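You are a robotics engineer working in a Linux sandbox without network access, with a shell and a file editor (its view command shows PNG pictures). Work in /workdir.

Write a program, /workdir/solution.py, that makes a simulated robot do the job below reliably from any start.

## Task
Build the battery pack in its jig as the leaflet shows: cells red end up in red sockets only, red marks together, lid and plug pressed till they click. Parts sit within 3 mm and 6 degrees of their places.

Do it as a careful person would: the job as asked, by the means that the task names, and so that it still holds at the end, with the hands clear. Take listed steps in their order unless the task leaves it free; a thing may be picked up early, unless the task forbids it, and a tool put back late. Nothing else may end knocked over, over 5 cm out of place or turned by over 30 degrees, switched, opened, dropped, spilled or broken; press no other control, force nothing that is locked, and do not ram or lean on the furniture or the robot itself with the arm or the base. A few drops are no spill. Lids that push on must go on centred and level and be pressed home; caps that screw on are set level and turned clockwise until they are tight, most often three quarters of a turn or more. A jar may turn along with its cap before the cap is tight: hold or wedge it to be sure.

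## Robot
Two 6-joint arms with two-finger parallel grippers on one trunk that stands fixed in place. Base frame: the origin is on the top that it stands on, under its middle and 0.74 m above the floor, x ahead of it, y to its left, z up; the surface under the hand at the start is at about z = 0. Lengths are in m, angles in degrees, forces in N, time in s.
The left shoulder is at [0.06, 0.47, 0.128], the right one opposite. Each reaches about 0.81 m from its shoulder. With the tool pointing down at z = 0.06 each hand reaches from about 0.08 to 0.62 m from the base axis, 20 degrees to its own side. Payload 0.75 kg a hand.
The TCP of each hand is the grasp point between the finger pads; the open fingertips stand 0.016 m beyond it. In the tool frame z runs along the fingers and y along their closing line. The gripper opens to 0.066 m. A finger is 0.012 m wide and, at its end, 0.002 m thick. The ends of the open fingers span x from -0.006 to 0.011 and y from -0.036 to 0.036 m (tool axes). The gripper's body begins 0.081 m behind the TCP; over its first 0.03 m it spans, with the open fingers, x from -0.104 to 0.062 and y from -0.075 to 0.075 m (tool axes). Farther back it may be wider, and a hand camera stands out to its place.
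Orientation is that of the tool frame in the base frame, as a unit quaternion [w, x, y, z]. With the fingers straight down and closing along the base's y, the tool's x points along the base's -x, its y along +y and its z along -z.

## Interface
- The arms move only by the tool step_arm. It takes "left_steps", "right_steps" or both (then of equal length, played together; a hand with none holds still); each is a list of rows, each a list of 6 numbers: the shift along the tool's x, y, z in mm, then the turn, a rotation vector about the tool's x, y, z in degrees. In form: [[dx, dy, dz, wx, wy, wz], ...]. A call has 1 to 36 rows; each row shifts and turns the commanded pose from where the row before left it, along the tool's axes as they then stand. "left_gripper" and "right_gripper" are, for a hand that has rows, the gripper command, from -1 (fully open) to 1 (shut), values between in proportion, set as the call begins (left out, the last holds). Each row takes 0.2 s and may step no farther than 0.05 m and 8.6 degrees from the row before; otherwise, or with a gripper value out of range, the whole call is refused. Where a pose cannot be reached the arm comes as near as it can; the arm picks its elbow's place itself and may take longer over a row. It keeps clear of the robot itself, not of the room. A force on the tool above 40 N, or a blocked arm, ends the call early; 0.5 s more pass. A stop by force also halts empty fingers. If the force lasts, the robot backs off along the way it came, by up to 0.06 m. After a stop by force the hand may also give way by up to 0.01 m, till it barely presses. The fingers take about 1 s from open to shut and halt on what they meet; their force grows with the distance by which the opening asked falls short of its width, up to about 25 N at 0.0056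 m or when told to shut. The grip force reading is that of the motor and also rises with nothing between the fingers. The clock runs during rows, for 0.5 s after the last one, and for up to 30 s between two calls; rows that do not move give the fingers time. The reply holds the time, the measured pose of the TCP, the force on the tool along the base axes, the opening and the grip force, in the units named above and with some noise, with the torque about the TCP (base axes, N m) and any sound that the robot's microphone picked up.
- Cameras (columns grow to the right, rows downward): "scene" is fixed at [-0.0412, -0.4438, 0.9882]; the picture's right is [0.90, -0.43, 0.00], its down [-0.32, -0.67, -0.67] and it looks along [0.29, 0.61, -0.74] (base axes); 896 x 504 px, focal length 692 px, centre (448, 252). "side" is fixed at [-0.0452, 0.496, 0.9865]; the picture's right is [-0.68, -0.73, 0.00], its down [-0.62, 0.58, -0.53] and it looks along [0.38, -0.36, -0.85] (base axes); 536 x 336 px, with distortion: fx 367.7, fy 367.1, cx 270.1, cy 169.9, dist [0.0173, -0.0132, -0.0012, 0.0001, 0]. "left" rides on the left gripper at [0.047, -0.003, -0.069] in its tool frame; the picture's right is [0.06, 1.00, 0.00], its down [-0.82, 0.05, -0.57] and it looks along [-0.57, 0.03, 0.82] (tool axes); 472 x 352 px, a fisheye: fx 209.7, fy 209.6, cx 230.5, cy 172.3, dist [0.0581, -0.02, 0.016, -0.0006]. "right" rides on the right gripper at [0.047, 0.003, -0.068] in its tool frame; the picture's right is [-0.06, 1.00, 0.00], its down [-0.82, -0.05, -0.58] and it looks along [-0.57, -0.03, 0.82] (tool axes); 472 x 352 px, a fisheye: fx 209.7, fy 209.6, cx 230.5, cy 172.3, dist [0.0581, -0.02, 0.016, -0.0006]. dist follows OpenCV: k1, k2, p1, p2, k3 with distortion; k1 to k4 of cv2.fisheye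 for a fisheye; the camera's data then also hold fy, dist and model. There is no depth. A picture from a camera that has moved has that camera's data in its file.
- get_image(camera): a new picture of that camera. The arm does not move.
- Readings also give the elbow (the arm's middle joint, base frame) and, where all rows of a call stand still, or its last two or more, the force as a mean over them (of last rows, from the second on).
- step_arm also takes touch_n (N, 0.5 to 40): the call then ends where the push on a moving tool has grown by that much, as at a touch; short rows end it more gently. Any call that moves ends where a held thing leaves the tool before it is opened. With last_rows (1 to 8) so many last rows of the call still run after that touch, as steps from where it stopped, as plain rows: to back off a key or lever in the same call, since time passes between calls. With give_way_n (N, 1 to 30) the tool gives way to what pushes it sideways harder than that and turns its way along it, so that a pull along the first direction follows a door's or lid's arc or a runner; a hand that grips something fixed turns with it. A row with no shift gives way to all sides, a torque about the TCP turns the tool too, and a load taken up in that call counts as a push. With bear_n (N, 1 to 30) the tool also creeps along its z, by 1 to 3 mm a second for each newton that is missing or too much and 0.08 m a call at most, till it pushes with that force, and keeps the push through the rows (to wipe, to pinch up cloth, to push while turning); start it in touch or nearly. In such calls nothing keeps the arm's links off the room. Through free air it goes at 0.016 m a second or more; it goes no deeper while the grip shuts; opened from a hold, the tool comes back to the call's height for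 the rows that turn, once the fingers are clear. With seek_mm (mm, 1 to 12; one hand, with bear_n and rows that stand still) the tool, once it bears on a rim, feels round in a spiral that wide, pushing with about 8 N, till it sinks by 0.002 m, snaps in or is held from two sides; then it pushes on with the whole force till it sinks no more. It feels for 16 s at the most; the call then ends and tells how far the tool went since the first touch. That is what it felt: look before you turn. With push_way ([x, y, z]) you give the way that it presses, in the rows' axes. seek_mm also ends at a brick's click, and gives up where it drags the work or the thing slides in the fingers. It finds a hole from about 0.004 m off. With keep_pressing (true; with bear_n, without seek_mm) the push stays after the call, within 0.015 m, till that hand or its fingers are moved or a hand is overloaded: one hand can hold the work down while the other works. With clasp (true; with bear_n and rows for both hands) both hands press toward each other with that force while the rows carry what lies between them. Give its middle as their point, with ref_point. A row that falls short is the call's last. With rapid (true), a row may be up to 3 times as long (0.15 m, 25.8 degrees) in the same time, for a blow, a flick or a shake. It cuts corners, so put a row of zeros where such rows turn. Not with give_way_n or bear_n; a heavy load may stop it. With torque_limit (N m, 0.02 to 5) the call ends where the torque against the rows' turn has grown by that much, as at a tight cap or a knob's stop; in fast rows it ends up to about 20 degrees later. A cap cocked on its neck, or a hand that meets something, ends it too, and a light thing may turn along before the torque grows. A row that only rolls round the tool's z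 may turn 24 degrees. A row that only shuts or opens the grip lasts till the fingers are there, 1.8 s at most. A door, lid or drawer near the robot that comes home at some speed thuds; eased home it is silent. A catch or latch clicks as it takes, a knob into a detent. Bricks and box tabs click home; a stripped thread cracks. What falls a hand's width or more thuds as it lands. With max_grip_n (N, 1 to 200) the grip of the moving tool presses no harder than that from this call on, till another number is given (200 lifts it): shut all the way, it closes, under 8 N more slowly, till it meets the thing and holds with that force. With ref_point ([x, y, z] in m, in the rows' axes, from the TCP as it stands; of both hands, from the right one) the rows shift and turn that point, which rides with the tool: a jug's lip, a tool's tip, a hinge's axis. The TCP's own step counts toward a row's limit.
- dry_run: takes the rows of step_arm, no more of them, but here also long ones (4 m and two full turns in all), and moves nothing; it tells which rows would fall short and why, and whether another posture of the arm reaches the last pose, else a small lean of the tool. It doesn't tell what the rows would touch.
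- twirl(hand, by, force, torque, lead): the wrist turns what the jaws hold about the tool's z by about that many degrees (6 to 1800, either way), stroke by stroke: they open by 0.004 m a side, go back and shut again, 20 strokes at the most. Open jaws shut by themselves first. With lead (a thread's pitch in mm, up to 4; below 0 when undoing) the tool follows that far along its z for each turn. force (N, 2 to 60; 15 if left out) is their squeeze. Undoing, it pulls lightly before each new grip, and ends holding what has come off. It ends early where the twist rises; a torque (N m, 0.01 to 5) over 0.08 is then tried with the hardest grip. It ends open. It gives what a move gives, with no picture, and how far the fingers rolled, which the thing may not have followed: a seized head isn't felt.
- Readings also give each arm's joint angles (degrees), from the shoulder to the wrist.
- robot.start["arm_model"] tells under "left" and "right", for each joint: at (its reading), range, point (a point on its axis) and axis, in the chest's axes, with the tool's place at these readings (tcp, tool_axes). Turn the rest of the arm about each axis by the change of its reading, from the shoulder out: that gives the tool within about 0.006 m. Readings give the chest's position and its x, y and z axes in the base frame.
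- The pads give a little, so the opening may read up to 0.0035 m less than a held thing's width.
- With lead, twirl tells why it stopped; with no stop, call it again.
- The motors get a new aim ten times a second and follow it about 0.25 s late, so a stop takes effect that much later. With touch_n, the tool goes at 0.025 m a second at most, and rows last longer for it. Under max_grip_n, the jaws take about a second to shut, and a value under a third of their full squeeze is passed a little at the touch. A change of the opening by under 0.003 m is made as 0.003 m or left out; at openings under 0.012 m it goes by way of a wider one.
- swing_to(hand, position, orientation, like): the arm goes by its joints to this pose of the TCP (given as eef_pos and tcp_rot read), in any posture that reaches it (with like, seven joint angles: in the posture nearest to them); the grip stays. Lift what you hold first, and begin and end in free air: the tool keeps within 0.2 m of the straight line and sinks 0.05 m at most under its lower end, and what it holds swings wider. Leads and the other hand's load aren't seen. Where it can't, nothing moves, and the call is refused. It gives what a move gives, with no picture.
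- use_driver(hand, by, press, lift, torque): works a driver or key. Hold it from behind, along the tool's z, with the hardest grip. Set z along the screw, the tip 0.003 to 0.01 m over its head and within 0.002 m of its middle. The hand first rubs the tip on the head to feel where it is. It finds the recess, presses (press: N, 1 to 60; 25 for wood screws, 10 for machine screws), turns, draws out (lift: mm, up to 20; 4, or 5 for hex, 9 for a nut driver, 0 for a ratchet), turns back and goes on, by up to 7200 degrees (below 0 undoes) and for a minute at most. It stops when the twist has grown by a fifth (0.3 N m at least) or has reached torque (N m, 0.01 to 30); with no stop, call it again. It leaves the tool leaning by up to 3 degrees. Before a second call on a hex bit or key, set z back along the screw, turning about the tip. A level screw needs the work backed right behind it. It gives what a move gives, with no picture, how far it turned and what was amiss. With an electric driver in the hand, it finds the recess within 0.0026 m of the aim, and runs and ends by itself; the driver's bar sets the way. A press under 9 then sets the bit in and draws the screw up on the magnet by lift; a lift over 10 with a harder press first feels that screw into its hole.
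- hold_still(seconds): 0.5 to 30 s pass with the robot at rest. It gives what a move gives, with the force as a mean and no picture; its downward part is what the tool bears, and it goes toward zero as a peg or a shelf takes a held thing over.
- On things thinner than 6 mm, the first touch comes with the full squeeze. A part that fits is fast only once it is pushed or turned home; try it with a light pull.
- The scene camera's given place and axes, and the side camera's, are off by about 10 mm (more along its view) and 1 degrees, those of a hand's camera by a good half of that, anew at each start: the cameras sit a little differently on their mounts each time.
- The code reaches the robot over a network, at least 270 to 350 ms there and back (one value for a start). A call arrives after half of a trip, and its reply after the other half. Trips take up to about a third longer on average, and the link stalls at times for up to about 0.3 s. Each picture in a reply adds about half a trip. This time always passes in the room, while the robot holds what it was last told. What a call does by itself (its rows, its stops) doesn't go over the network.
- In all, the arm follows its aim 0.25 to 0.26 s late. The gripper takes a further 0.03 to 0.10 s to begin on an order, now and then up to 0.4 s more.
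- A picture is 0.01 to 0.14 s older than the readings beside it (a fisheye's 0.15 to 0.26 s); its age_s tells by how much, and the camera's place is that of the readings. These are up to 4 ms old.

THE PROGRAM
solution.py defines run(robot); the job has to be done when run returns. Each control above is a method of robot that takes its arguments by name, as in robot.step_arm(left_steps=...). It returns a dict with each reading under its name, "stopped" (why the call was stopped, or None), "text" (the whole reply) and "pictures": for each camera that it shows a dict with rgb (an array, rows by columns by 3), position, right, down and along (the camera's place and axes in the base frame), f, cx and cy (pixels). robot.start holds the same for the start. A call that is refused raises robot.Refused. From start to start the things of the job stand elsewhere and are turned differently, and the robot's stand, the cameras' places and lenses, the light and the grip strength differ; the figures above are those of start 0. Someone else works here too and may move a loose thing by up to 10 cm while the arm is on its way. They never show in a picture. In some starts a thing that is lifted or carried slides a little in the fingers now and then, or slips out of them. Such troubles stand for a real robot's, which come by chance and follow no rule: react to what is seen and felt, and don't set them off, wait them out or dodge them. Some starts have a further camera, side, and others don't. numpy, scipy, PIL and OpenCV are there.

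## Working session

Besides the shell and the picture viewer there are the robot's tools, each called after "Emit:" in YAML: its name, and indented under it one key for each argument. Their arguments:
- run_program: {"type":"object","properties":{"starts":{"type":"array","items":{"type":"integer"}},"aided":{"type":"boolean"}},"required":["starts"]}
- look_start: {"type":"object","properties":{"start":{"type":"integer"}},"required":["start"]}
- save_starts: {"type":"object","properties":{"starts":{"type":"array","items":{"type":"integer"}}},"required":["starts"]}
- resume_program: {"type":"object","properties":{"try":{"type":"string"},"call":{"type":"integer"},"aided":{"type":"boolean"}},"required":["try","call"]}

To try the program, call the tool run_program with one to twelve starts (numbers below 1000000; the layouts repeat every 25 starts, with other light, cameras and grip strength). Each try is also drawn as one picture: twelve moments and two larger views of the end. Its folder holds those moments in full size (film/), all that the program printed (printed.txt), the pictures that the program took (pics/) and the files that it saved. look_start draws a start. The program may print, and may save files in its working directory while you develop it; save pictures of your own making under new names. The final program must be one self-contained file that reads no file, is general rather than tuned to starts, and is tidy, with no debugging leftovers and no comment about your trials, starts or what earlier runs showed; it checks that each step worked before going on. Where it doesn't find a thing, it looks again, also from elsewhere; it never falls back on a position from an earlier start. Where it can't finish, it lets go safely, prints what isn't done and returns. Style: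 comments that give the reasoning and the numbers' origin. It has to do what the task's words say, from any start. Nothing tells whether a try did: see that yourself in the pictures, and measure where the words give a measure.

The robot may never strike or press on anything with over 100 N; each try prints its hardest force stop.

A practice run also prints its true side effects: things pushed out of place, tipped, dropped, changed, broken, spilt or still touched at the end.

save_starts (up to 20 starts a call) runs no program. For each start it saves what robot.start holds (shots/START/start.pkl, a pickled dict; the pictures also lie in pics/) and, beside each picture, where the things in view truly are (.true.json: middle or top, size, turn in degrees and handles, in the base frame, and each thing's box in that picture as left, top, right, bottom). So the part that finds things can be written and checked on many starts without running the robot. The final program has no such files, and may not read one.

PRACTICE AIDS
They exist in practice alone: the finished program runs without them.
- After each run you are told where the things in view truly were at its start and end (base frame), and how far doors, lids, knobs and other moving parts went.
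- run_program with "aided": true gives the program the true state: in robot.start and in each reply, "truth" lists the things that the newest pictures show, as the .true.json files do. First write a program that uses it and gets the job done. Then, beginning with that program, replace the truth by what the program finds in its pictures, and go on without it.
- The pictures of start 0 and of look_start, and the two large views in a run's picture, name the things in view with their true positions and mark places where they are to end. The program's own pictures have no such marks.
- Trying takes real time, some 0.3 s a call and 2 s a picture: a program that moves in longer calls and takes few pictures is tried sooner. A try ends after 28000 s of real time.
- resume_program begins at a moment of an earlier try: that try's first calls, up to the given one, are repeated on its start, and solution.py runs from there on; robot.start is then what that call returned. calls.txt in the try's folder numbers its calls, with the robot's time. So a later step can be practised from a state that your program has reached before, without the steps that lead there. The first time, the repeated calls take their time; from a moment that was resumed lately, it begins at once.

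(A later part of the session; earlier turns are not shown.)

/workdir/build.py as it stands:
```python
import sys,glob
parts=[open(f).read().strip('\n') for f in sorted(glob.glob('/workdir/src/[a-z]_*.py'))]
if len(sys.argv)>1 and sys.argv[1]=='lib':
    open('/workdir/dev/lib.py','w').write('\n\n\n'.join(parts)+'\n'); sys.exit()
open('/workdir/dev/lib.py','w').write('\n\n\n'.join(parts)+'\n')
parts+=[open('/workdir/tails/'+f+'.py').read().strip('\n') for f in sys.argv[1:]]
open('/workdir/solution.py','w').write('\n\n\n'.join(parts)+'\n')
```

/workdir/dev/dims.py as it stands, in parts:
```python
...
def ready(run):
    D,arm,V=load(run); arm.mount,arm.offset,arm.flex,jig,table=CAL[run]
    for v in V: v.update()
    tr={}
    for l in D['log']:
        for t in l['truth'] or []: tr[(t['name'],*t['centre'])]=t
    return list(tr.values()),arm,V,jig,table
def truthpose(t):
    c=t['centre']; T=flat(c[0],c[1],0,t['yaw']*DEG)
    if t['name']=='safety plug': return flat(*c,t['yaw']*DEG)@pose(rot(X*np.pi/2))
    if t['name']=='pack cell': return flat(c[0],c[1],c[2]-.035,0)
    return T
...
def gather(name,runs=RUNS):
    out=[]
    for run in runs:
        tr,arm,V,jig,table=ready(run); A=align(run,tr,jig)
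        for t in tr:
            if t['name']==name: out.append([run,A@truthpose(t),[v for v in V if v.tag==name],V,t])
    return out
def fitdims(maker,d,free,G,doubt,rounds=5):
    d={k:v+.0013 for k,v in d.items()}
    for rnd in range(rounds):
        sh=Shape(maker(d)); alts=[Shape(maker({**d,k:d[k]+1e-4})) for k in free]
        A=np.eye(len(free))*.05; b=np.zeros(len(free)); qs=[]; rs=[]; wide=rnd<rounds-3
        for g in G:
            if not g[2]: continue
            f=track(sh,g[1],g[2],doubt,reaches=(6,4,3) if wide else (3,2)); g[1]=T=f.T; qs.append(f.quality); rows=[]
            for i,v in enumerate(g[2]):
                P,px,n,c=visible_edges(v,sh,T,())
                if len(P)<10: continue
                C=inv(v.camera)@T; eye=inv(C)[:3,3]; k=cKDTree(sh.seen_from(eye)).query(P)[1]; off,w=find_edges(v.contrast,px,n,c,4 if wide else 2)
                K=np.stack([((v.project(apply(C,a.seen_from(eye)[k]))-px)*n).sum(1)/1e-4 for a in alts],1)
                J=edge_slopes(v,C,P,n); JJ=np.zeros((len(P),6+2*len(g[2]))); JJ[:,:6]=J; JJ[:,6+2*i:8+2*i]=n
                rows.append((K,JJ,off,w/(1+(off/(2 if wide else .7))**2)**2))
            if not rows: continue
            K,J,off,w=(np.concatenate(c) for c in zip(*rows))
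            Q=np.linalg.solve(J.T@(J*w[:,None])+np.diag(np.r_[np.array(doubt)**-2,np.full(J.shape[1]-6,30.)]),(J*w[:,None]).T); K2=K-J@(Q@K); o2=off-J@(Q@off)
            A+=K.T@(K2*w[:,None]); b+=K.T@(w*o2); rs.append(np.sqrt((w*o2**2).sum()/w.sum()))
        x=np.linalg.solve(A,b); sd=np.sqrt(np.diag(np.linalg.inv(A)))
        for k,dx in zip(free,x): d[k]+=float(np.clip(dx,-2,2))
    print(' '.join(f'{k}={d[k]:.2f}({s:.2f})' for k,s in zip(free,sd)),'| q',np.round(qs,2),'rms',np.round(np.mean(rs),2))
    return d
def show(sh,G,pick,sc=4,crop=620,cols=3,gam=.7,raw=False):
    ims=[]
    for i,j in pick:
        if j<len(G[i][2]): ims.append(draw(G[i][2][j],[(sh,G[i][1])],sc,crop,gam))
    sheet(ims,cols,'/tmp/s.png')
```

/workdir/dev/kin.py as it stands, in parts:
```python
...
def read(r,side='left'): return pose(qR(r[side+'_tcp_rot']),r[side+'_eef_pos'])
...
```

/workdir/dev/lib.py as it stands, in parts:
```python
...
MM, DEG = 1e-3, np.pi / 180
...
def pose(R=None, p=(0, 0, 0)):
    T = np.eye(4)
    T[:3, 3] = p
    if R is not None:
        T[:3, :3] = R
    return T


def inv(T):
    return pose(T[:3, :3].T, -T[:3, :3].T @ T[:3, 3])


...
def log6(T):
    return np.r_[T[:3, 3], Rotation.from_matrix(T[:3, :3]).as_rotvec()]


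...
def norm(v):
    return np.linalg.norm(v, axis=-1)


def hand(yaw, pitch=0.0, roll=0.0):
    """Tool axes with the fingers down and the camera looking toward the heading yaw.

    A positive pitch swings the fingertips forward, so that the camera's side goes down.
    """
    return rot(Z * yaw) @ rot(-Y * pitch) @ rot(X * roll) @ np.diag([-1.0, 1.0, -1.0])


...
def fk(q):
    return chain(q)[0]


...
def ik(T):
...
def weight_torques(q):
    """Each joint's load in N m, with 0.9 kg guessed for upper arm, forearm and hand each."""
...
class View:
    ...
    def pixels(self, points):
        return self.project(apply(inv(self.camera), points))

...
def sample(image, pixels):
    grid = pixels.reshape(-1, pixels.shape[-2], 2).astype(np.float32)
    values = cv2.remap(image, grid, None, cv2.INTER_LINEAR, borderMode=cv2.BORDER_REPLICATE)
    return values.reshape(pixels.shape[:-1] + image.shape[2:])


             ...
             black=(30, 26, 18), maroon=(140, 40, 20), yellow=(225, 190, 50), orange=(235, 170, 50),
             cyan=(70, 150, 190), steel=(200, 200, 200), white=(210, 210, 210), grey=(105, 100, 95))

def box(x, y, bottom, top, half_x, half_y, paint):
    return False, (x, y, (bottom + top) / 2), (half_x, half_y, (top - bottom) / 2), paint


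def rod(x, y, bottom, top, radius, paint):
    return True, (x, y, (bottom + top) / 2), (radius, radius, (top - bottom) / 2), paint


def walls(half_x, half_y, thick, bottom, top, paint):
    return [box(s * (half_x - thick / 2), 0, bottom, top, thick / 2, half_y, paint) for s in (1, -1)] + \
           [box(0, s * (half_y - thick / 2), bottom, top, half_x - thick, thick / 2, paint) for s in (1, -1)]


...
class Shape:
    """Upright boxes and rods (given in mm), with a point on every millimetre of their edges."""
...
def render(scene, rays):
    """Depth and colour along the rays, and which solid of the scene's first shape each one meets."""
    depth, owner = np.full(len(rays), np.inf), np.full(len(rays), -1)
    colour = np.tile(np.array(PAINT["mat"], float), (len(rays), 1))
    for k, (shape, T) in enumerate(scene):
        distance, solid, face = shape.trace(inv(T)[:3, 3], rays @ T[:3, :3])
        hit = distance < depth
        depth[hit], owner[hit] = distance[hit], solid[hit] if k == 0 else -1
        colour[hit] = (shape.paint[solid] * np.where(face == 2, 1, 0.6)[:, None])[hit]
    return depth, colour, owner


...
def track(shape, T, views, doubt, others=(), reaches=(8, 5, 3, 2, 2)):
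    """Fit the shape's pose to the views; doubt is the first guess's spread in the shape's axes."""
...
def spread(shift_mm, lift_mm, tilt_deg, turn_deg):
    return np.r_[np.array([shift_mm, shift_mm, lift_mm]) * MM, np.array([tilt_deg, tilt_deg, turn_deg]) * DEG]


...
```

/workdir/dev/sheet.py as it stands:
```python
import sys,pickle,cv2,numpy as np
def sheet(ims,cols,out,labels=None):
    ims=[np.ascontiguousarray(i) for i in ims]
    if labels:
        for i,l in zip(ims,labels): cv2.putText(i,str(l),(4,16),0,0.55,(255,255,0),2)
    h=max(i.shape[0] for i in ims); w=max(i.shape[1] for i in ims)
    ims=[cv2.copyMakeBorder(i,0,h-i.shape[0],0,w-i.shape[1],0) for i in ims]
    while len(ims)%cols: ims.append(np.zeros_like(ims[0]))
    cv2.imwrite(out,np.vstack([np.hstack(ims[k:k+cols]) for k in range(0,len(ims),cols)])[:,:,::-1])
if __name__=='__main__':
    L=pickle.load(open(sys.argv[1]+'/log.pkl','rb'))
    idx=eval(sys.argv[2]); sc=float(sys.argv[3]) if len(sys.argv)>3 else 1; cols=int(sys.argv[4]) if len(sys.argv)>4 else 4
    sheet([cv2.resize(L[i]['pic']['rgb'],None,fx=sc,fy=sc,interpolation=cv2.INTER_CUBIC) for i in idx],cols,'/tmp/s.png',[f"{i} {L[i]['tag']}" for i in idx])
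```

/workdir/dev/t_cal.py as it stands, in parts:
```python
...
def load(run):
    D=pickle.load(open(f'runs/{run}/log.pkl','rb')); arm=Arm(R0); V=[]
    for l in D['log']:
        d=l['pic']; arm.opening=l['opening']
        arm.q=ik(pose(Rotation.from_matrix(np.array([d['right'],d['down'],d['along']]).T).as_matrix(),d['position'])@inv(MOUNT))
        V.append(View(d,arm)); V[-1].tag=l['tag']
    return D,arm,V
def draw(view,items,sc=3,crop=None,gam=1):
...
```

View /tmp/s.png

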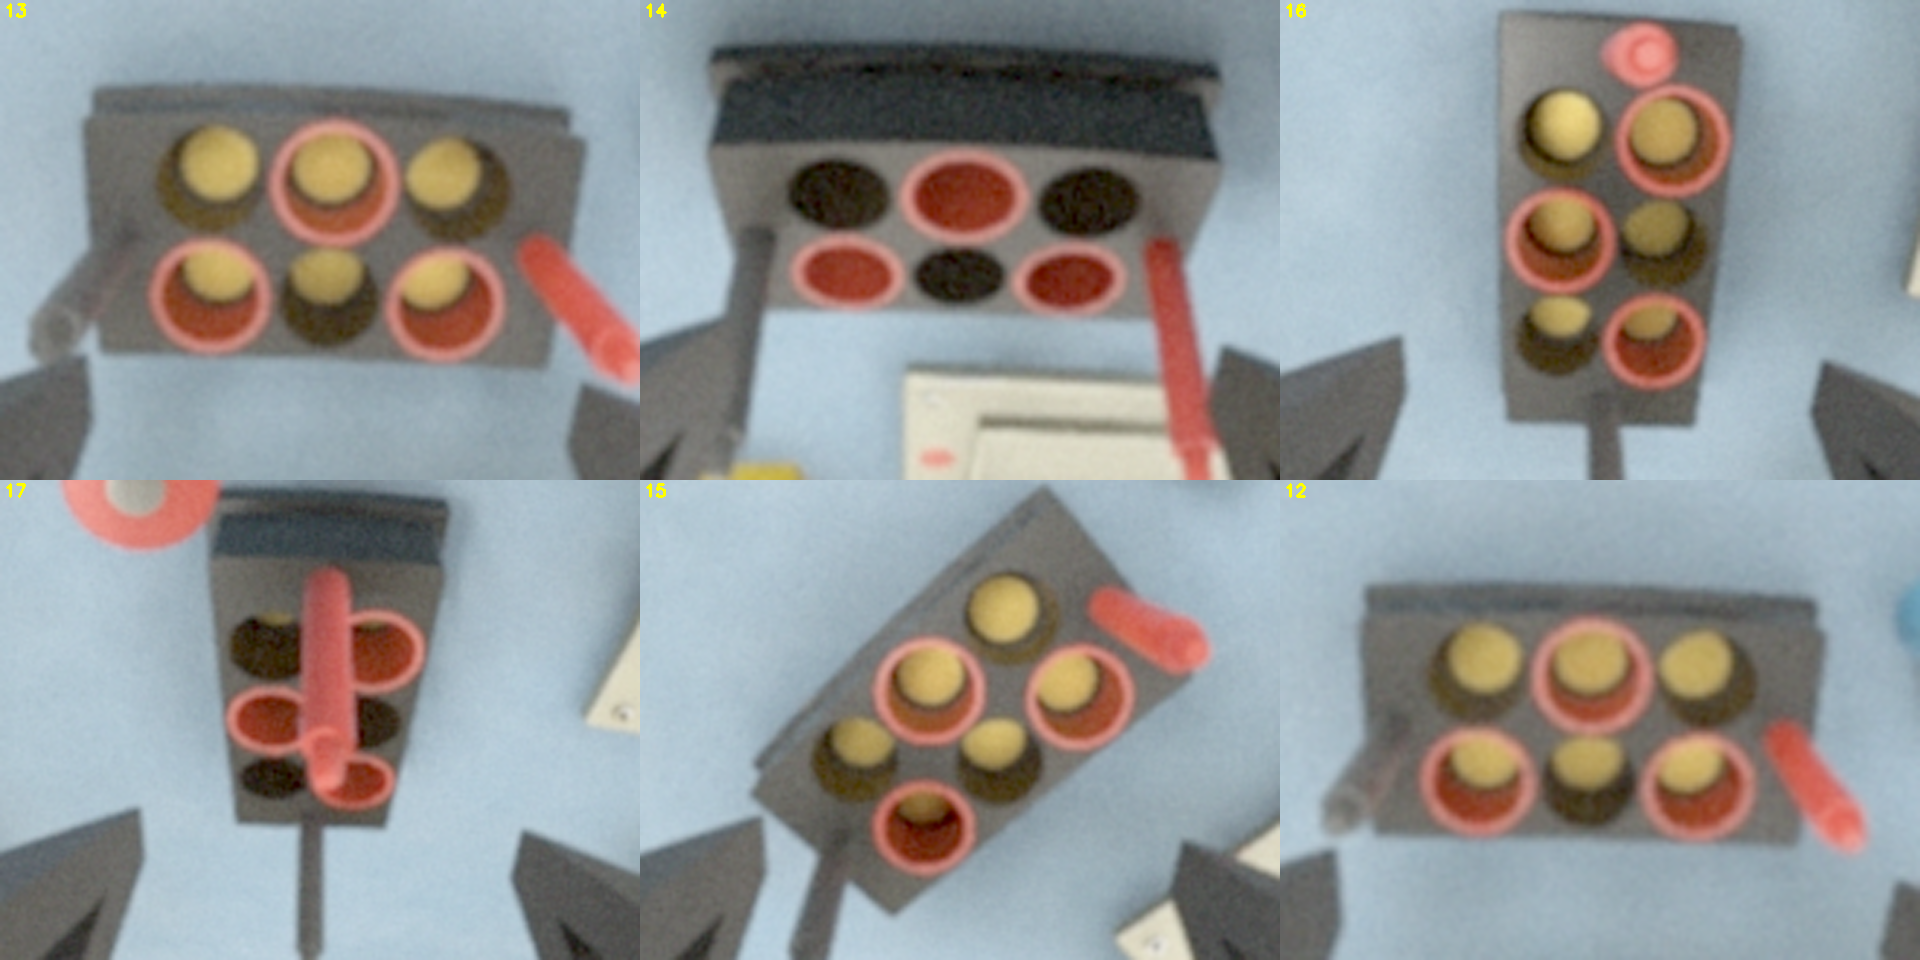

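```bash
cd /workdir/dev; cat > t_dims.py <<'EOF'
from dims import *
def base(d):
    f,t=d['f'],d['t']; S=[box(0,0,0,f,d['fx'],d['fy'],'dark'),box(0,0,f,t,d['hx'],d['hy'],'dark')]
    for i in (-1,0,1):
        for j in (-1,1):
            x,y=i*d['sx'],j*d['sy']
            if (i!=0)==(j==-1): S+=[rod(x,y,t,t+.1,d['ro'],'red'),rod(x,y,t,t+.2,d['ri'],'maroon')]
            else: S+=[rod(x,y,t,t+.2,d['rb'],'black')]
    for s,c,y in ((1,'red',d['y1']),(-1,'dark',d['y2'])): S+=[rod(s*d['px'],y,t,d['pz'],d['pr'],c),rod(s*d['px'],y,d['pz'],d['tz'],d['tr'],c)]
    return S
BASE=dict(fx=54,fy=29.5,f=5,t=26,hx=51.5,hy=27,sx=26,sy=12.5,ro=12.7,ri=11,rb=11,px=45,pz=78,pr=3.5,tz=86,tr=2,y1=0,y2=0)
def casing(d): return walls(d['hx'],d['hy'],d['w'],0,d['h'],'yellow')
CASING=dict(hx=54,hy=29.5,w=2,h=70)
def lid(d):
    t=d['t']
    return [box(0,0,d['z0'],t,d['hx'],d['hy'],'grey'),box(d['rx'],0,t,t+.2,d['rw'],d['ry'],'red'),rod(d['px'],0,t,t+.2,d['pr'],'black'),rod(-d['px'],0,t,t+.2,d['pr'],'black'),
      *[(r,(c[0]+d['sx'],c[1],c[2]),h,p) for r,c,h,p in walls(d['a'],d['b'],d['w'],t,d['h'],'orange')],box(d['sx'],0,t,t+.2,d['a']-d['w'],d['b']-d['w'],'black')]
LID=dict(hx=54,hy=29.5,z0=0,t=10,h=20,a=10.5,b=6.5,w=2,sx=0,rx=33,rw=5,ry=27,px=45,pr=2.5)
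def plug(d): return [box(0,0,-d['lo'],d['m'],d['bx'],d['by'],'orange'),box(0,0,d['m'],d['hi'],d['hx'],d['hy'],'red')]
PLUG=dict(m=-1,bx=8,by=4,lo=15,hi=15,hx=11,hy=7)
def stand(d): return [box(0,0,0,d['t'],d['hx'],d['hy'],'white')]+[rod(i*d['sx'],j*d['sy'],d['t'],d['t']+.2,d['r'],'grey') for i in (-1,0,1) for j in (-1,1)]
STAND=dict(t=22,hx=48,hy=78,sx=52,sy=24,r=11.5)
if __name__=='__main__':
    G=gather('pack base'); d=fitdims(base,BASE,list(BASE),G,spread(4,.5,.3,3),7); show(Shape(base(d)),G,[(1,0),(1,1),(1,2),(3,0),(3,1),(3,2)],5)
    print([np.round(log6(inv(g[1])@truthpose(g[4]))[[0,1,5]]*[1e3,1e3,57.3],1) for g in G][:4])
EOF
python t_dims.py
```

```text
Traceback (most recent call last):
  File "/workdir/dev/t_dims.py", line 24, in <module>
    G=gather('pack base'); d=fitdims(base,BASE,list(BASE),G,spread(4,.5,.3,3),7); show(Shape(base(d)),G,[(1,0),(1,1),(1,2),(3,0),(3,1),(3,2)],5)
                             ~~~~~~~^^^^^^^^^^^^^^^^^^^^^^^^^^^^^^^^^^^^^^^^^^^^
  File "/workdir/dev/dims.py", line 38, in fitdims
    K=np.stack([((v.project(apply(C,a.seen_from(eye)[k]))-px)*n).sum(1)/1e-4 for a in alts],1)
                                    ~~~~~~~~~~~~~~~~^^^
IndexError: index 2390 is out of bounds for axis 0 with size 2389
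```

View /tmp/s.png

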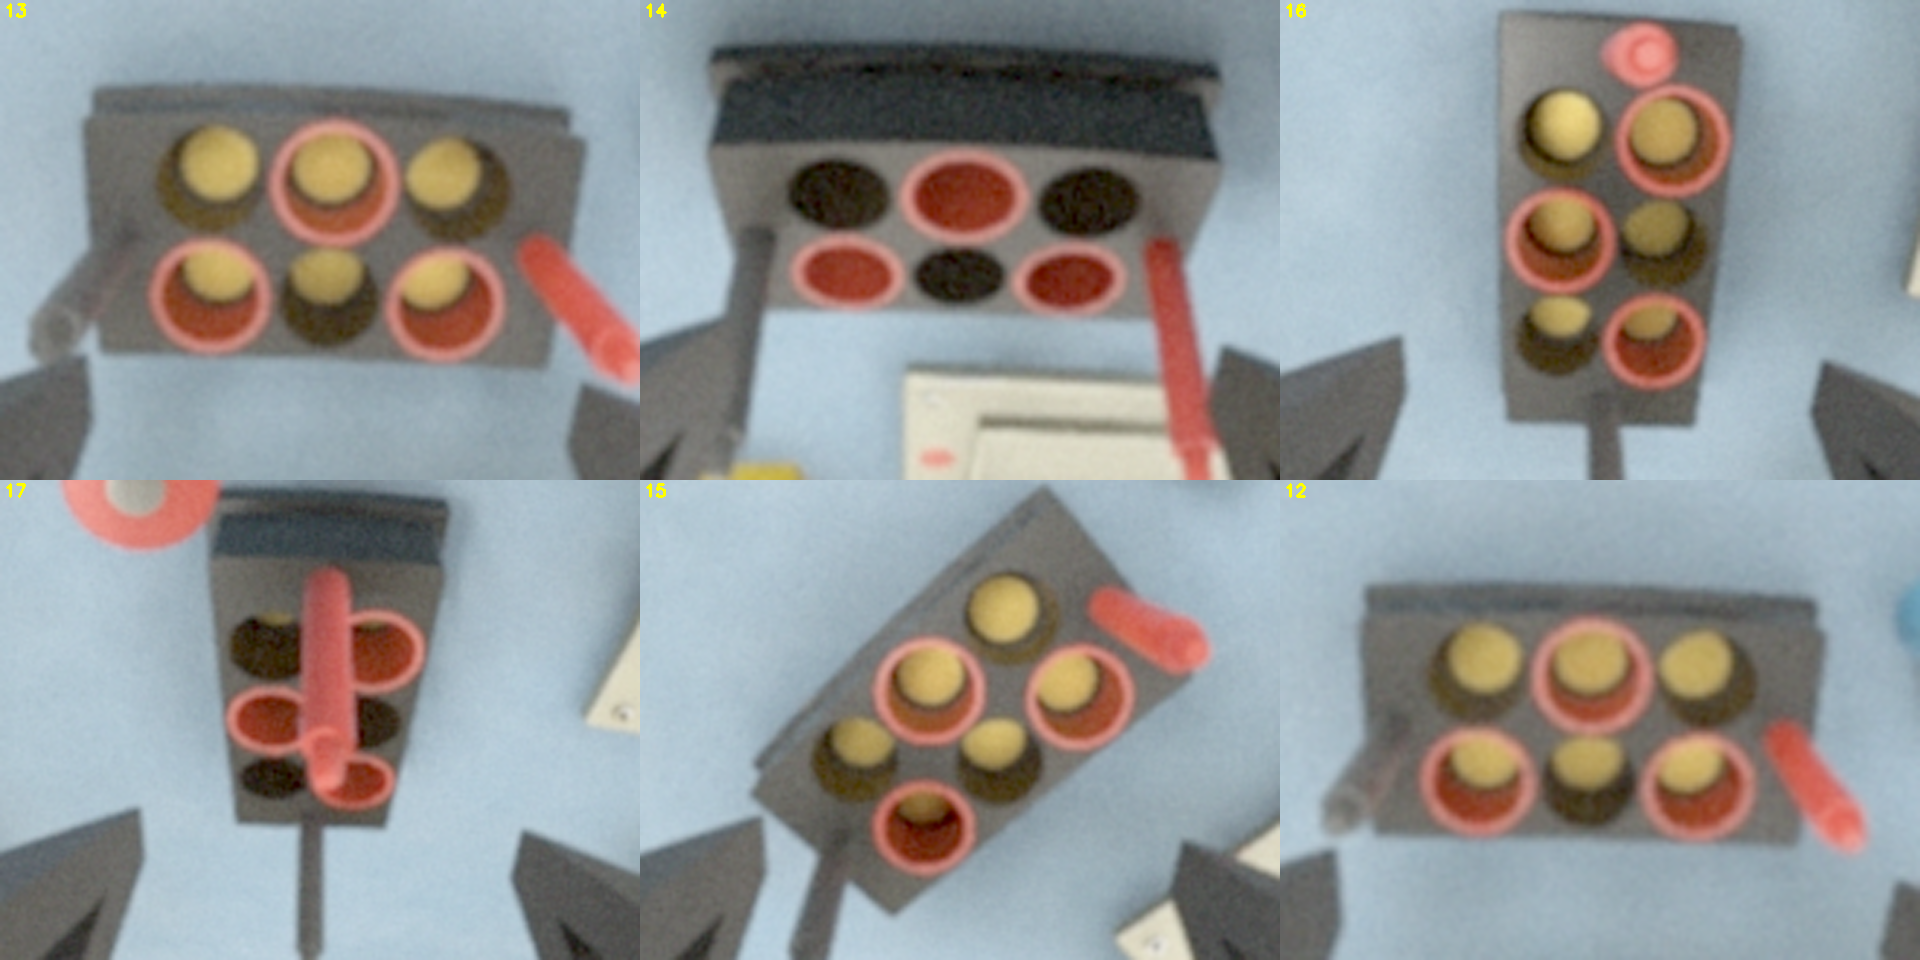

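```bash
cd /workdir/dev; sed -i 's/d={k:v+.0013 for k,v in d.items()}/d={k:v+.0013*(i+1)**1.5 for i,(k,v) in enumerate(d.items())}/; s/d\[k\]+1e-4/d[k]+1e-6/; s/sum(1)\/1e-4/sum(1)\/1e-6/' dims.py; cat >> t_dims.py <<'EOF'
    ims=[]
    G=gather('pack casing'); d=fitdims(casing,CASING,list(CASING),G,spread(4,.5,.3,3),6); ims+=[draw(G[i][2][j],[(Shape(casing(d)),G[i][1])],3,480,.7) for i,j in ((4,0),(6,1),(8,2),(10,0))]
    G=gather('contact lid'); d=fitdims(lid,LID,list(LID),G,spread(4,.5,.3,3),8); ims+=[draw(G[i][2][j],[(Shape(lid(d)),G[i][1])],3,480,.7) for i,j in ((1,0),(1,1),(2,2),(5,0))]
    G=[g for g in gather('safety plug') if g[4]['centre'][2]==.007]; d=fitdims(plug,PLUG,['m','bx','by','hx','hy','lo'],G,spread(4,4,5,5),6); ims+=[draw(G[i][2][j],[(Shape(plug(d)),G[i][1])],8,480,.7) for i,j in ((1,0),(1,1))]
    G=gather('cell stand')
    S=dict(t=22,hx=48,hy=78,sx=24,sy=52,r=11.5); mk=lambda d:[box(0,0,0,d['t'],d['hx'],d['hy'],'white')]+[rod(j*d['sx'],i*d['sy'],d['t'],d['t']+.2,d['r'],'grey') for i in (-1,0,1) for j in (-1,1)]
    d=fitdims(mk,S,list(S),G,spread(4,.5,.3,3),6); ims+=[draw(G[i][2][j],[(Shape(mk(d)),G[i][1])],2,480,1) for i,j in ((1,0),(1,1))]
    sheet(ims,4,'/tmp/s2.png')
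EOF
python t_dims.py
```

```text
fx=53.77(0.07) fy=29.29(0.05) f=6.89(0.27) t=29.00(0.14) hx=50.35(0.06) hy=25.83(0.04) sx=25.01(0.03) sy=12.28(0.02) ro=12.87(0.02) ri=9.57(0.03) rb=10.73(0.04) px=43.57(0.05) pz=77.21(0.20) pr=4.34(0.03) tz=84.00(0.21) tr=2.74(0.06) y1=-0.04(0.06) y2=-0.12(0.07) | q [0.73 0.73 0.71 0.71 0.75 0.77 0.75 0.75 0.73 0.68] rms 0.23
[array([2. , 1.6, 0.3]), array([0.9, 2.1, 0. ]), array([1.8, 1.1, 0. ]), array([-11.3,  -5.3,   0.8])]
hx=54.10(0.04) hy=29.61(0.02) w=3.41(0.03) h=68.53(0.10) | q [0.62 0.7  0.75 0.7  0.75 0.62 0.25 0.68 0.9  0.9  0.88] rms 0.24
hx=54.01(0.06) hy=29.41(0.04) z0=0.21(0.26) t=11.73(0.21) h=18.89(0.29) a=7.08(0.23) b=7.62(0.06) w=3.32(0.12) sx=-2.62(0.23) rx=31.18(0.05) rw=5.40(0.03) ry=27.59(0.07) px=43.56(0.09) pr=2.94(0.06) | q [0.78 0.76 0.84 0.81 0.28 0.76 0.34 0.77 0.79 0.69 0.77] rms 0.22
m=-0.25(0.15) bx=7.74(0.11) by=3.43(0.30) hx=10.66(0.10) hy=5.85(0.24) lo=14.55(0.15) | q [0.8  0.82 0.84 0.75 0.84 0.7 ] rms 0.23
t=21.86(0.19) hx=48.26(0.04) hy=78.29(0.06) sx=24.01(0.03) sy=52.10(0.05) r=11.33(0.02) | q [0.75 0.78 0.71 0.79 0.78 0.78 0.78 0.77 0.75 0.72 0.78] rms 0.19
```

View /tmp/s2.png

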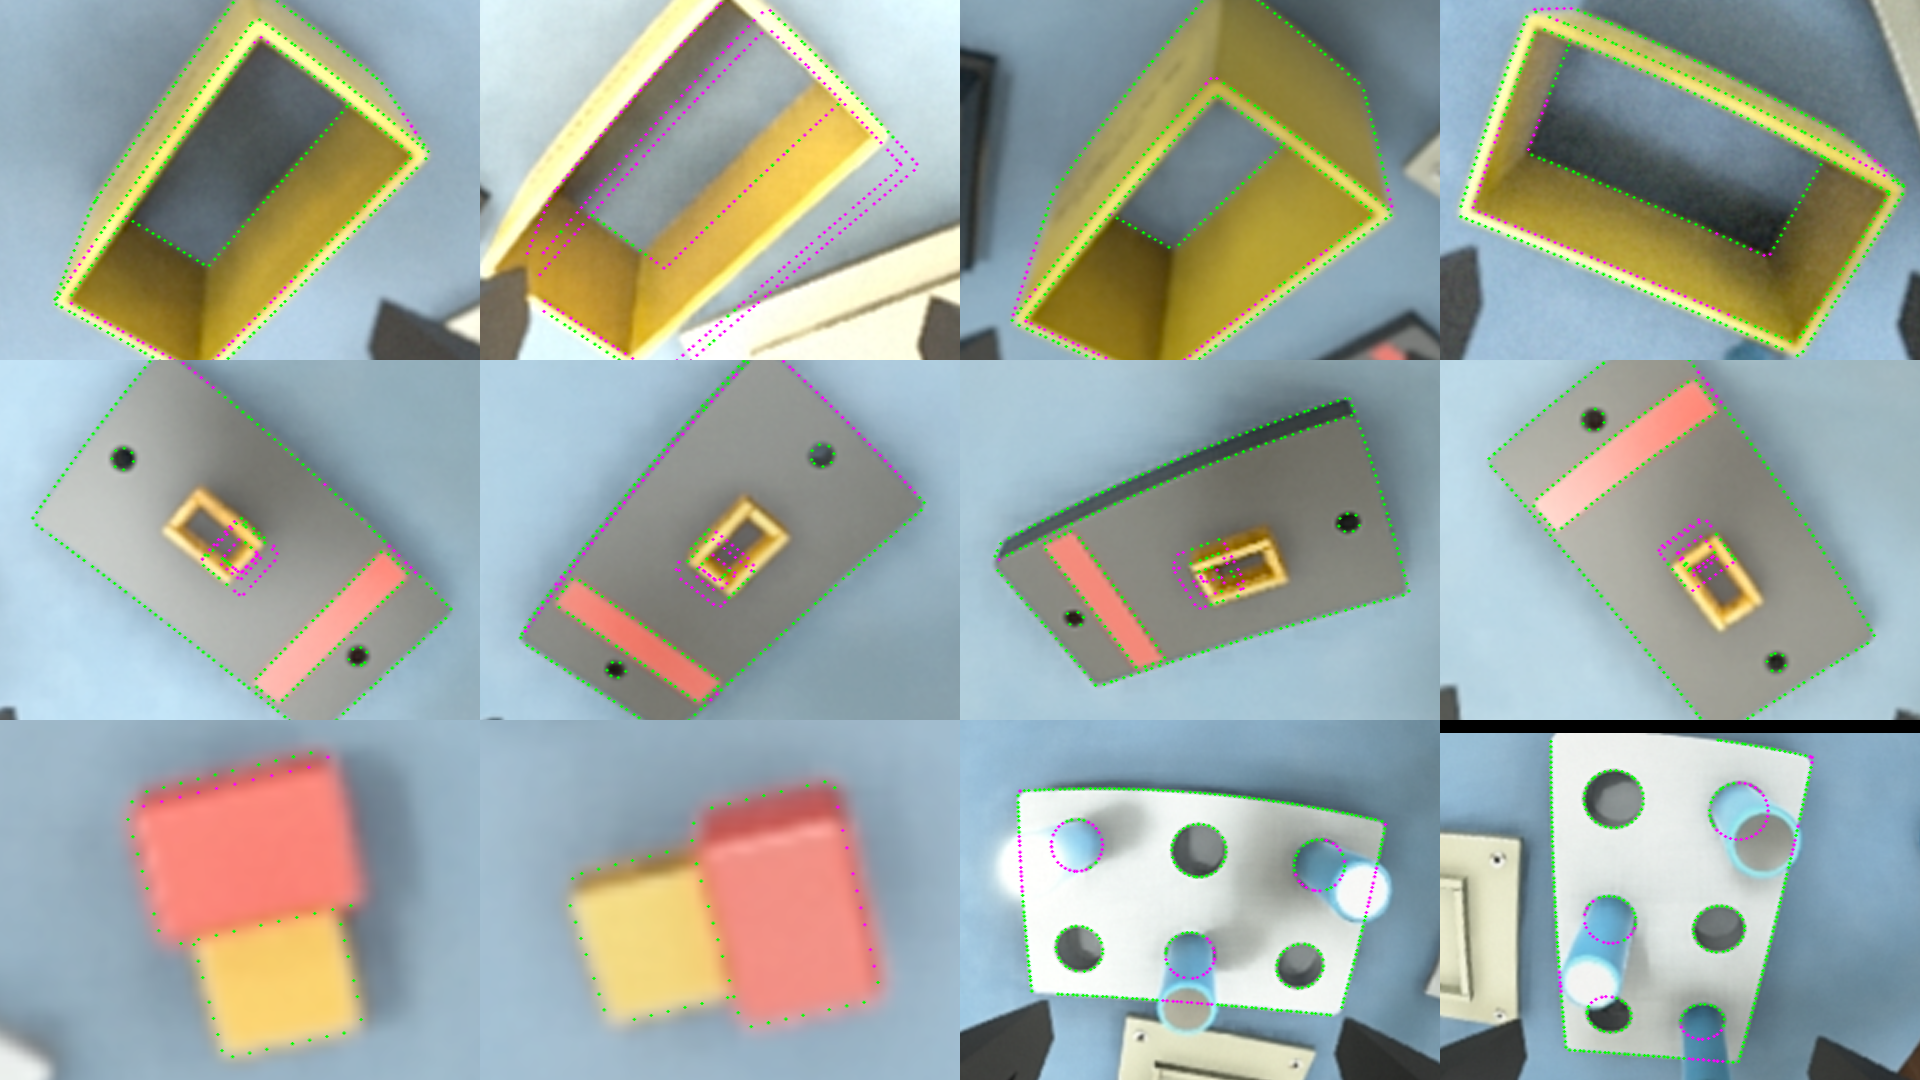

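```bash
cd /workdir/dev; cat > t_dims2.py <<'EOF'
from t_dims import *
def good(G,sh,doubt,q=.6):
    out=[]
    for g in G:
        f=track(sh,g[1],g[2],doubt,reaches=(14,10,6,4,3,2)); g[1]=f.T
        if f.quality>q: out.append(g)
    return out
B=dict(fx=53.8,fy=29.3,f=7,t=30,hx=50.3,hy=25.8,sx=25,sy=12.3,ro=12.9,ri=9.6,rb=10.7,px=43.5,pz=78,pr=4.3,tz=86,tr=2.7,y1=0,y2=0)
sp=spread(4,3,.5,3)
G=good(gather('pack base'),Shape(base(B)),sp); fitdims(base,B,[k for k in B if k not in('y1','y2')],G,sp,4); print(np.array([g[1][2,3] for g in G])*1e3)
C=dict(hx=54,hy=29.5,w=3,h=70); G=good(gather('pack casing'),Shape(casing(C)),sp); fitdims(casing,C,list(C),G,sp,4); print(np.array([g[1][2,3] for g in G])*1e3)
L=dict(hx=54,hy=29.5,z0=0,t=12,h=20,a=11.5,b=7.5,w=3,sx=-10,rx=31,rw=5.4,ry=27.6,px=43.5,pr=3)
G=good(gather('contact lid'),Shape(lid(L)),sp); d=fitdims(lid,L,[k for k in L if k!='z0'],G,sp,6); print(np.array([g[1][2,3] for g in G])*1e3)
ims=[draw(G[i][2][j],[(Shape(lid(d)),G[i][1])],4,560,.7) for i,j in ((1,0),(2,2),(3,2))]
sheet(ims,3,'/tmp/s.png')
EOF
python t_dims2.py
```

```text
fx=53.79(0.07) fy=29.30(0.05) f=6.73(0.31) t=28.89(0.20) hx=50.35(0.06) hy=25.83(0.04) sx=25.01(0.03) sy=12.28(0.02) ro=12.87(0.02) ri=9.57(0.03) rb=10.73(0.04) px=43.56(0.05) pz=77.01(0.27) pr=4.34(0.03) tz=83.83(0.26) tr=2.78(0.06) | q [0.73 0.73 0.71 0.7  0.76 0.77 0.75 0.74 0.73 0.67] rms 0.23
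[2.26 2.87 2.2  2.2  2.38 1.38 1.9  0.67 1.48 1.35]
hx=54.07(0.04) hy=29.60(0.03) w=3.41(0.03) h=68.49(0.13) | q [0.62 0.7  0.74 0.7  0.75 0.63 0.68 0.9  0.9  0.88] rms 0.23
[2.14 1.91 1.29 1.64 1.62 2.23 2.27 0.55 1.94 2.09]
hx=53.98(0.05) hy=29.40(0.03) t=11.58(0.14) h=18.85(0.15) a=11.36(0.04) b=7.59(0.03) w=3.19(0.04) sx=-11.87(0.06) rx=31.19(0.05) rw=5.40(0.03) ry=27.62(0.07) px=43.55(0.08) pr=2.92(0.05) | q [0.89 0.86 0.98 0.9  0.86 0.89 0.88 0.91 0.85 0.81 0.86] rms 0.24
[1.66 2.36 1.49 1.27 1.5  0.3  1.49 0.39 0.58 1.38 1.47]
```

```bash
cd /workdir/dev; cat > t_dims3.py <<'EOF'
from t_dims2b import *
def up(d): return [rod(0,0,0,d['b'],d['r'],'cyan'),rod(0,0,d['b'],d['t'],d['rc'],'red'),rod(0,0,d['t'],d['t']+.2,d['rb'],'steel')]
def down(d): return [rod(0,0,17,d['t'],d['r'],'cyan'),rod(0,0,d['t'],d['t']+.2,d['rb'],'steel')]
A=gather('pack cell'); ims=[]
for g in A:
    top=g[1][:3,3]+Z*.05; g[2]=[v for v in g[3] if norm(v.camera[:3,3]-top)<.21 and sample(v.clear,v.pixels(top[None]))[0]>.9][:5]
sp=spread(4,.5,.3,1)
for mk,d,tilt in ((up,dict(b=58,r=10.5,t=69.5,rc=10.5,rb=4),0),(down,dict(t=70,r=10.5,rb=9),180)):
    G=good([g for g in A if len(g[2])>=2 and g[4]['tilt']==tilt],Shape(mk(d)),sp,.5); d=fitdims(mk,d,list(d),G,sp,5)
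    P=sorted([(norm(v.camera[:3,3]-g[1][:3,3]),i,j) for i,g in enumerate(G) for j,v in enumerate(g[2])])
    ims+=[draw(G[i][2][j],[(Shape(mk(d)),G[i][1])],5,400,1) for _,i,j in P[:12:4]]
def ps(d): return [box(0,0,0,d['t'],d['hx'],d['hy'],'white'),*walls(d['a'],d['b'],d['w'],d['t'],14,'white'),box(0,0,d['t'],d['t']+.2,d['a']-d['w'],d['b']-d['w'],'grey')]
d=dict(t=5,hx=25,hy=20,a=11.5,b=7.5,w=3); sp=spread(4,.5,.3,5)
G=good(gather('plug stand'),Shape(ps(d)),sp,.5); d=fitdims(ps,d,list(d),G,sp,5); ims+=[draw(G[i][2][j],[(Shape(ps(d)),G[i][1])],5,400,1) for i,j in ((0,0),(2,1))]
sheet(ims,4,'/tmp/s.png')
EOF
head -7 t_dims2.py > t_dims2b.py; python t_dims3.py | cut -c1-200
```

```text
b=58.52(0.13) r=9.94(0.05) t=69.52(0.12) rc=10.47(0.02) rb=4.09(0.04) | q [0.62 0.81 0.78 0.76 0.75 0.82 0.6  0.73 0.74 0.66 0.64 0.51 0.53 0.71 0.71 0.8  0.69 0.67 0.83 0.74 0.7 ] rms 0.28
t=71.18(0.12) r=10.67(0.03) rb=8.49(0.03) | q [0.61 0.67 0.59 0.59 0.52 0.52 0.62 0.56 0.63 0.68 0.55 0.68 0.64] rms 0.36
t=5.54(0.11) hx=24.84(0.03) hy=19.85(0.03) a=11.66(0.06) b=7.87(0.06) w=2.55(0.06) | q [0.82 0.81 0.64 0.79 0.58 0.82 0.7  0.83 0.78 0.82 0.81] rms 0.21
```

View /tmp/s.png

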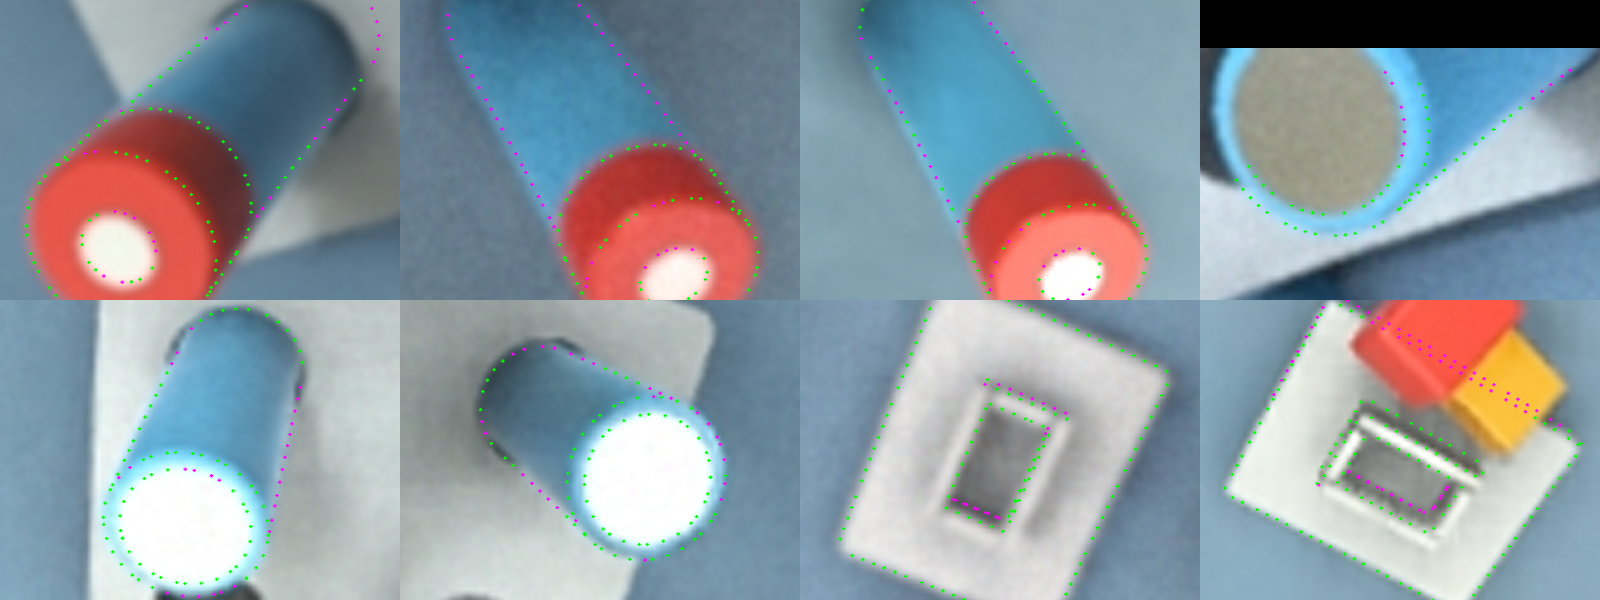

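```bash
cd /workdir
cat > src/d_parts.py <<'EOF'
# ---------------------------------------------------------------- the parts

# All sizes are in mm, fitted to close pictures. A part's +x is the end with the red mark. Lower
# edges look about 2 mm higher than they are, and the models follow the look.
SOCKETS = [(25 * i, 12.3 * j, (i != 0) == (j == -1)) for i in (0, -1, 1) for j in (-1, 1)]  # x, y, red
STAND_HOLES = [(24 * j, 52 * i) for i in (-1, 0, 1) for j in (-1, 1)]
LID_SOCKET_X = -11.9

JIG = Shape([box(0, 0, 0, 8, 84.5, 54.5, "cream"), rod(72, 0, 8, 8.2, 6.5, "red"),
             *walls(0, 59.7, 35.3, 5, 8, 16.5, "cream")])
BASE = Shape([box(0, 0, 1.9, 8.6, 53.8, 29.3, "dark"), box(0, 0, 8.6, 30.8, 50.35, 25.83, "dark"),
              *[rod(x, y, 30.8, 30.9, 12.9, "red") for x, y, red in SOCKETS if red],
              *[rod(x, y, 30.8, 31, *((9.6, "maroon") if red else (10.7, "black"))) for x, y, red in SOCKETS],
              rod(43.55, 0, 30.8, 78.9, 4.3, "red"), rod(43.55, 0, 78.9, 85.8, 2.75, "red"),
              rod(-43.55, 0, 30.8, 78.9, 4.3, "dark"), rod(-43.55, 0, 78.9, 85.8, 2.75, "dark")])
CASING = Shape(walls(0, 54.07, 29.6, 3.4, 1.8, 70.3, "yellow"))
LID = Shape([box(0, 0, 1.2, 12.8, 54, 29.4, "grey"), box(31.2, 0, 12.8, 13, 5.4, 27.6, "red"),
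             rod(43.55, 0, 12.8, 13, 2.9, "black"), rod(-43.55, 0, 12.8, 13, 2.9, "black"),
             *walls(LID_SOCKET_X, 11.36, 7.59, 3.2, 12.8, 20.1, "orange"),
             box(LID_SOCKET_X, 0, 12.8, 13, 8.15, 4.4, "dark")])
# A cell and the plug have their origin in their middle, and +z toward the red end.
CELL = Shape([rod(0, 0, -35, 23.5, 10.4, "cyan"), rod(0, 0, 23.5, 34.5, 10.5, "red"),
              rod(0, 0, 34.5, 34.7, 4.1, "steel"), rod(0, 0, -35.2, -35, 8.5, "steel")])
PLUG = Shape([box(0, 0, -14.8, -0.5, 7.8, 3.8, "orange"), box(0, 0, -0.5, 14.8, 10.8, 6.7, "red")])
CELL_STAND = Shape([box(0, 0, 1, 22, 48.2, 78.2, "white"),
                    *[rod(x, y, 22, 22.2, 11.3, "grey") for x, y in STAND_HOLES]])
PLUG_STAND = Shape([box(0, 0, 0, 5.5, 24.9, 19.9, "white"), *walls(0, 11.7, 7.9, 2.6, 5.5, 14, "white"),
                    box(0, 0, 5.5, 5.7, 9.1, 5.3, "grey")])
EOF
python - <<'EOF'
s=open('/workdir/src/c_view.py').read()
s=s.replace("def walls(half_x,","def walls(x, half_x,").replace("[box(s * (half_x - thick / 2), 0,","[box(x + s * (half_x - thick / 2), 0,").replace("[box(0, s * (half_y","[box(x, s * (half_y")
s=s.replace("cyan=(70, 150, 190)","cyan=(90, 190, 245)").replace("np.where(face == 2, 1, 0.6)","np.where(face == 2, 1, 0.65)")
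open('/workdir/src/c_view.py','w').write(s)
EOF
python build.py lib; cd dev; python - <<'EOF'
from lib import *; import pickle,glob
np.set_printoptions(precision=2,suppress=True,linewidth=190)
print(glob.glob('runs/007_start9/*.*'))
rows=[]
for run in sorted(glob.glob('runs/009_*')):
    M=pickle.load(open(run+'/log.pkl','rb'))['mov']
    out=[];E=[]
    for j in range(6):
        A=[];b=[]
        for k in range(1,len(M)):
            tag,tgt,aim,q,way,t,F=M[k]
            if abs(q[j]-M[k-1][3][j])<2*DEG: continue
            g=weight_torques(q)[j]; A.append([1,way[j],g,way[j]*abs(g)] if j in(1,2) else [1,way[j],g,0]); b.append((aim[j]-q[j])/DEG)
        x=np.linalg.lstsq(np.array(A),np.array(b),rcond=None)[0]; out.append(x[1:] if j in (1,2) else x[1:2]); E.append(np.std(b-np.array(A)@x))
    err=np.array([log6(inv(fk(m[1]))@fk(m[3]))[:3] for m in M])*1e3
    print(run[-7:],np.concatenate(out),'sd',np.array(E),'err',np.abs(err[1:]).mean(0),np.abs(err[1:]).max(0))
print(weight_torques(ik(pose(hand(-1.57),(.35,.21,.1)))))
EOF
```

```text
['runs/007_start9/calls.txt', 'runs/007_start9/solution.py', 'runs/007_start9/printed.txt', 'runs/007_start9/log.pkl', 'runs/007_start9/film.png']
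start11 [ 0.12  0.35 -0.12  0.04  2.57  0.16 -0.52  0.08  0.08  0.19] sd [0.11 0.12 0.26 0.29 0.25 0.27] err [0.64 1.14 1.19] [2.   4.85 5.2 ]
start12 [ 0.07  0.11 -0.1   0.07  1.7  -0.24 -0.33 -0.    0.13  0.19] sd [0.12 0.12 0.16 0.37 0.14 0.27] err [0.93 0.97 1.05] [2.13 4.25 3.2 ]
start15 [ 0.1   0.05 -0.12  0.08  1.79  0.2  -0.32  0.23  0.04  0.36] sd [0.16 0.17 0.24 0.28 0.2  0.3 ] err [0.9  0.93 1.34] [3.6  3.17 3.25]
start19 [ 0.12  0.1  -0.1   0.08  3.92  0.19 -0.85  0.18  0.17  0.21] sd [0.14 0.19 0.24 0.42 0.23 0.33] err [0.72 0.83 0.97] [2.07 3.55 3.92]
_start2 [ 0.09  0.14 -0.16  0.08  0.73  0.65 -0.08  0.08  0.15  0.18] sd [0.14 0.15 0.29 0.39 0.21 0.26] err [1.07 0.96 1.19] [3.35 2.83 4.06]
start39 [ 0.16  0.15 -0.16  0.07  1.33  0.37 -0.24  0.18  0.15  0.22] sd [0.18 0.17 0.23 0.34 0.27 0.34] err [1.08 1.18 1.51] [3.54 4.13 3.98]
_start5 [ 0.1  -0.   -0.11  0.09  1.35 -0.48 -0.24  0.07  0.19  0.19] sd [0.12 0.14 0.27 0.28 0.2  0.24] err [1.05 1.2  1.19] [4.06 2.81 3.37]
_start6 [ 0.12  0.25 -0.14  0.06 -0.43  0.27  0.2   0.26  0.17  0.25] sd [0.16 0.23 0.33 0.32 0.25 0.28] err [1.09 1.3  1.42] [3.4  5.14 3.5 ]
_start7 [ 0.06  0.2  -0.14  0.06  1.19  0.05 -0.22  0.18  0.24  0.29] sd [0.15 0.19 0.26 0.33 0.2  0.34] err [0.85 1.23 1.35] [2.05 4.72 3.37]
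_start9 [ 0.15  0.17 -0.11  0.07  0.73  0.13 -0.06 -0.01  0.19  0.19] sd [0.18 0.21 0.26 0.35 0.27 0.32] err [1.09 0.94 1.48] [3.75 4.12 4.79]
[ 0.    6.42  3.96  0.05  0.05 -0.  ]
```

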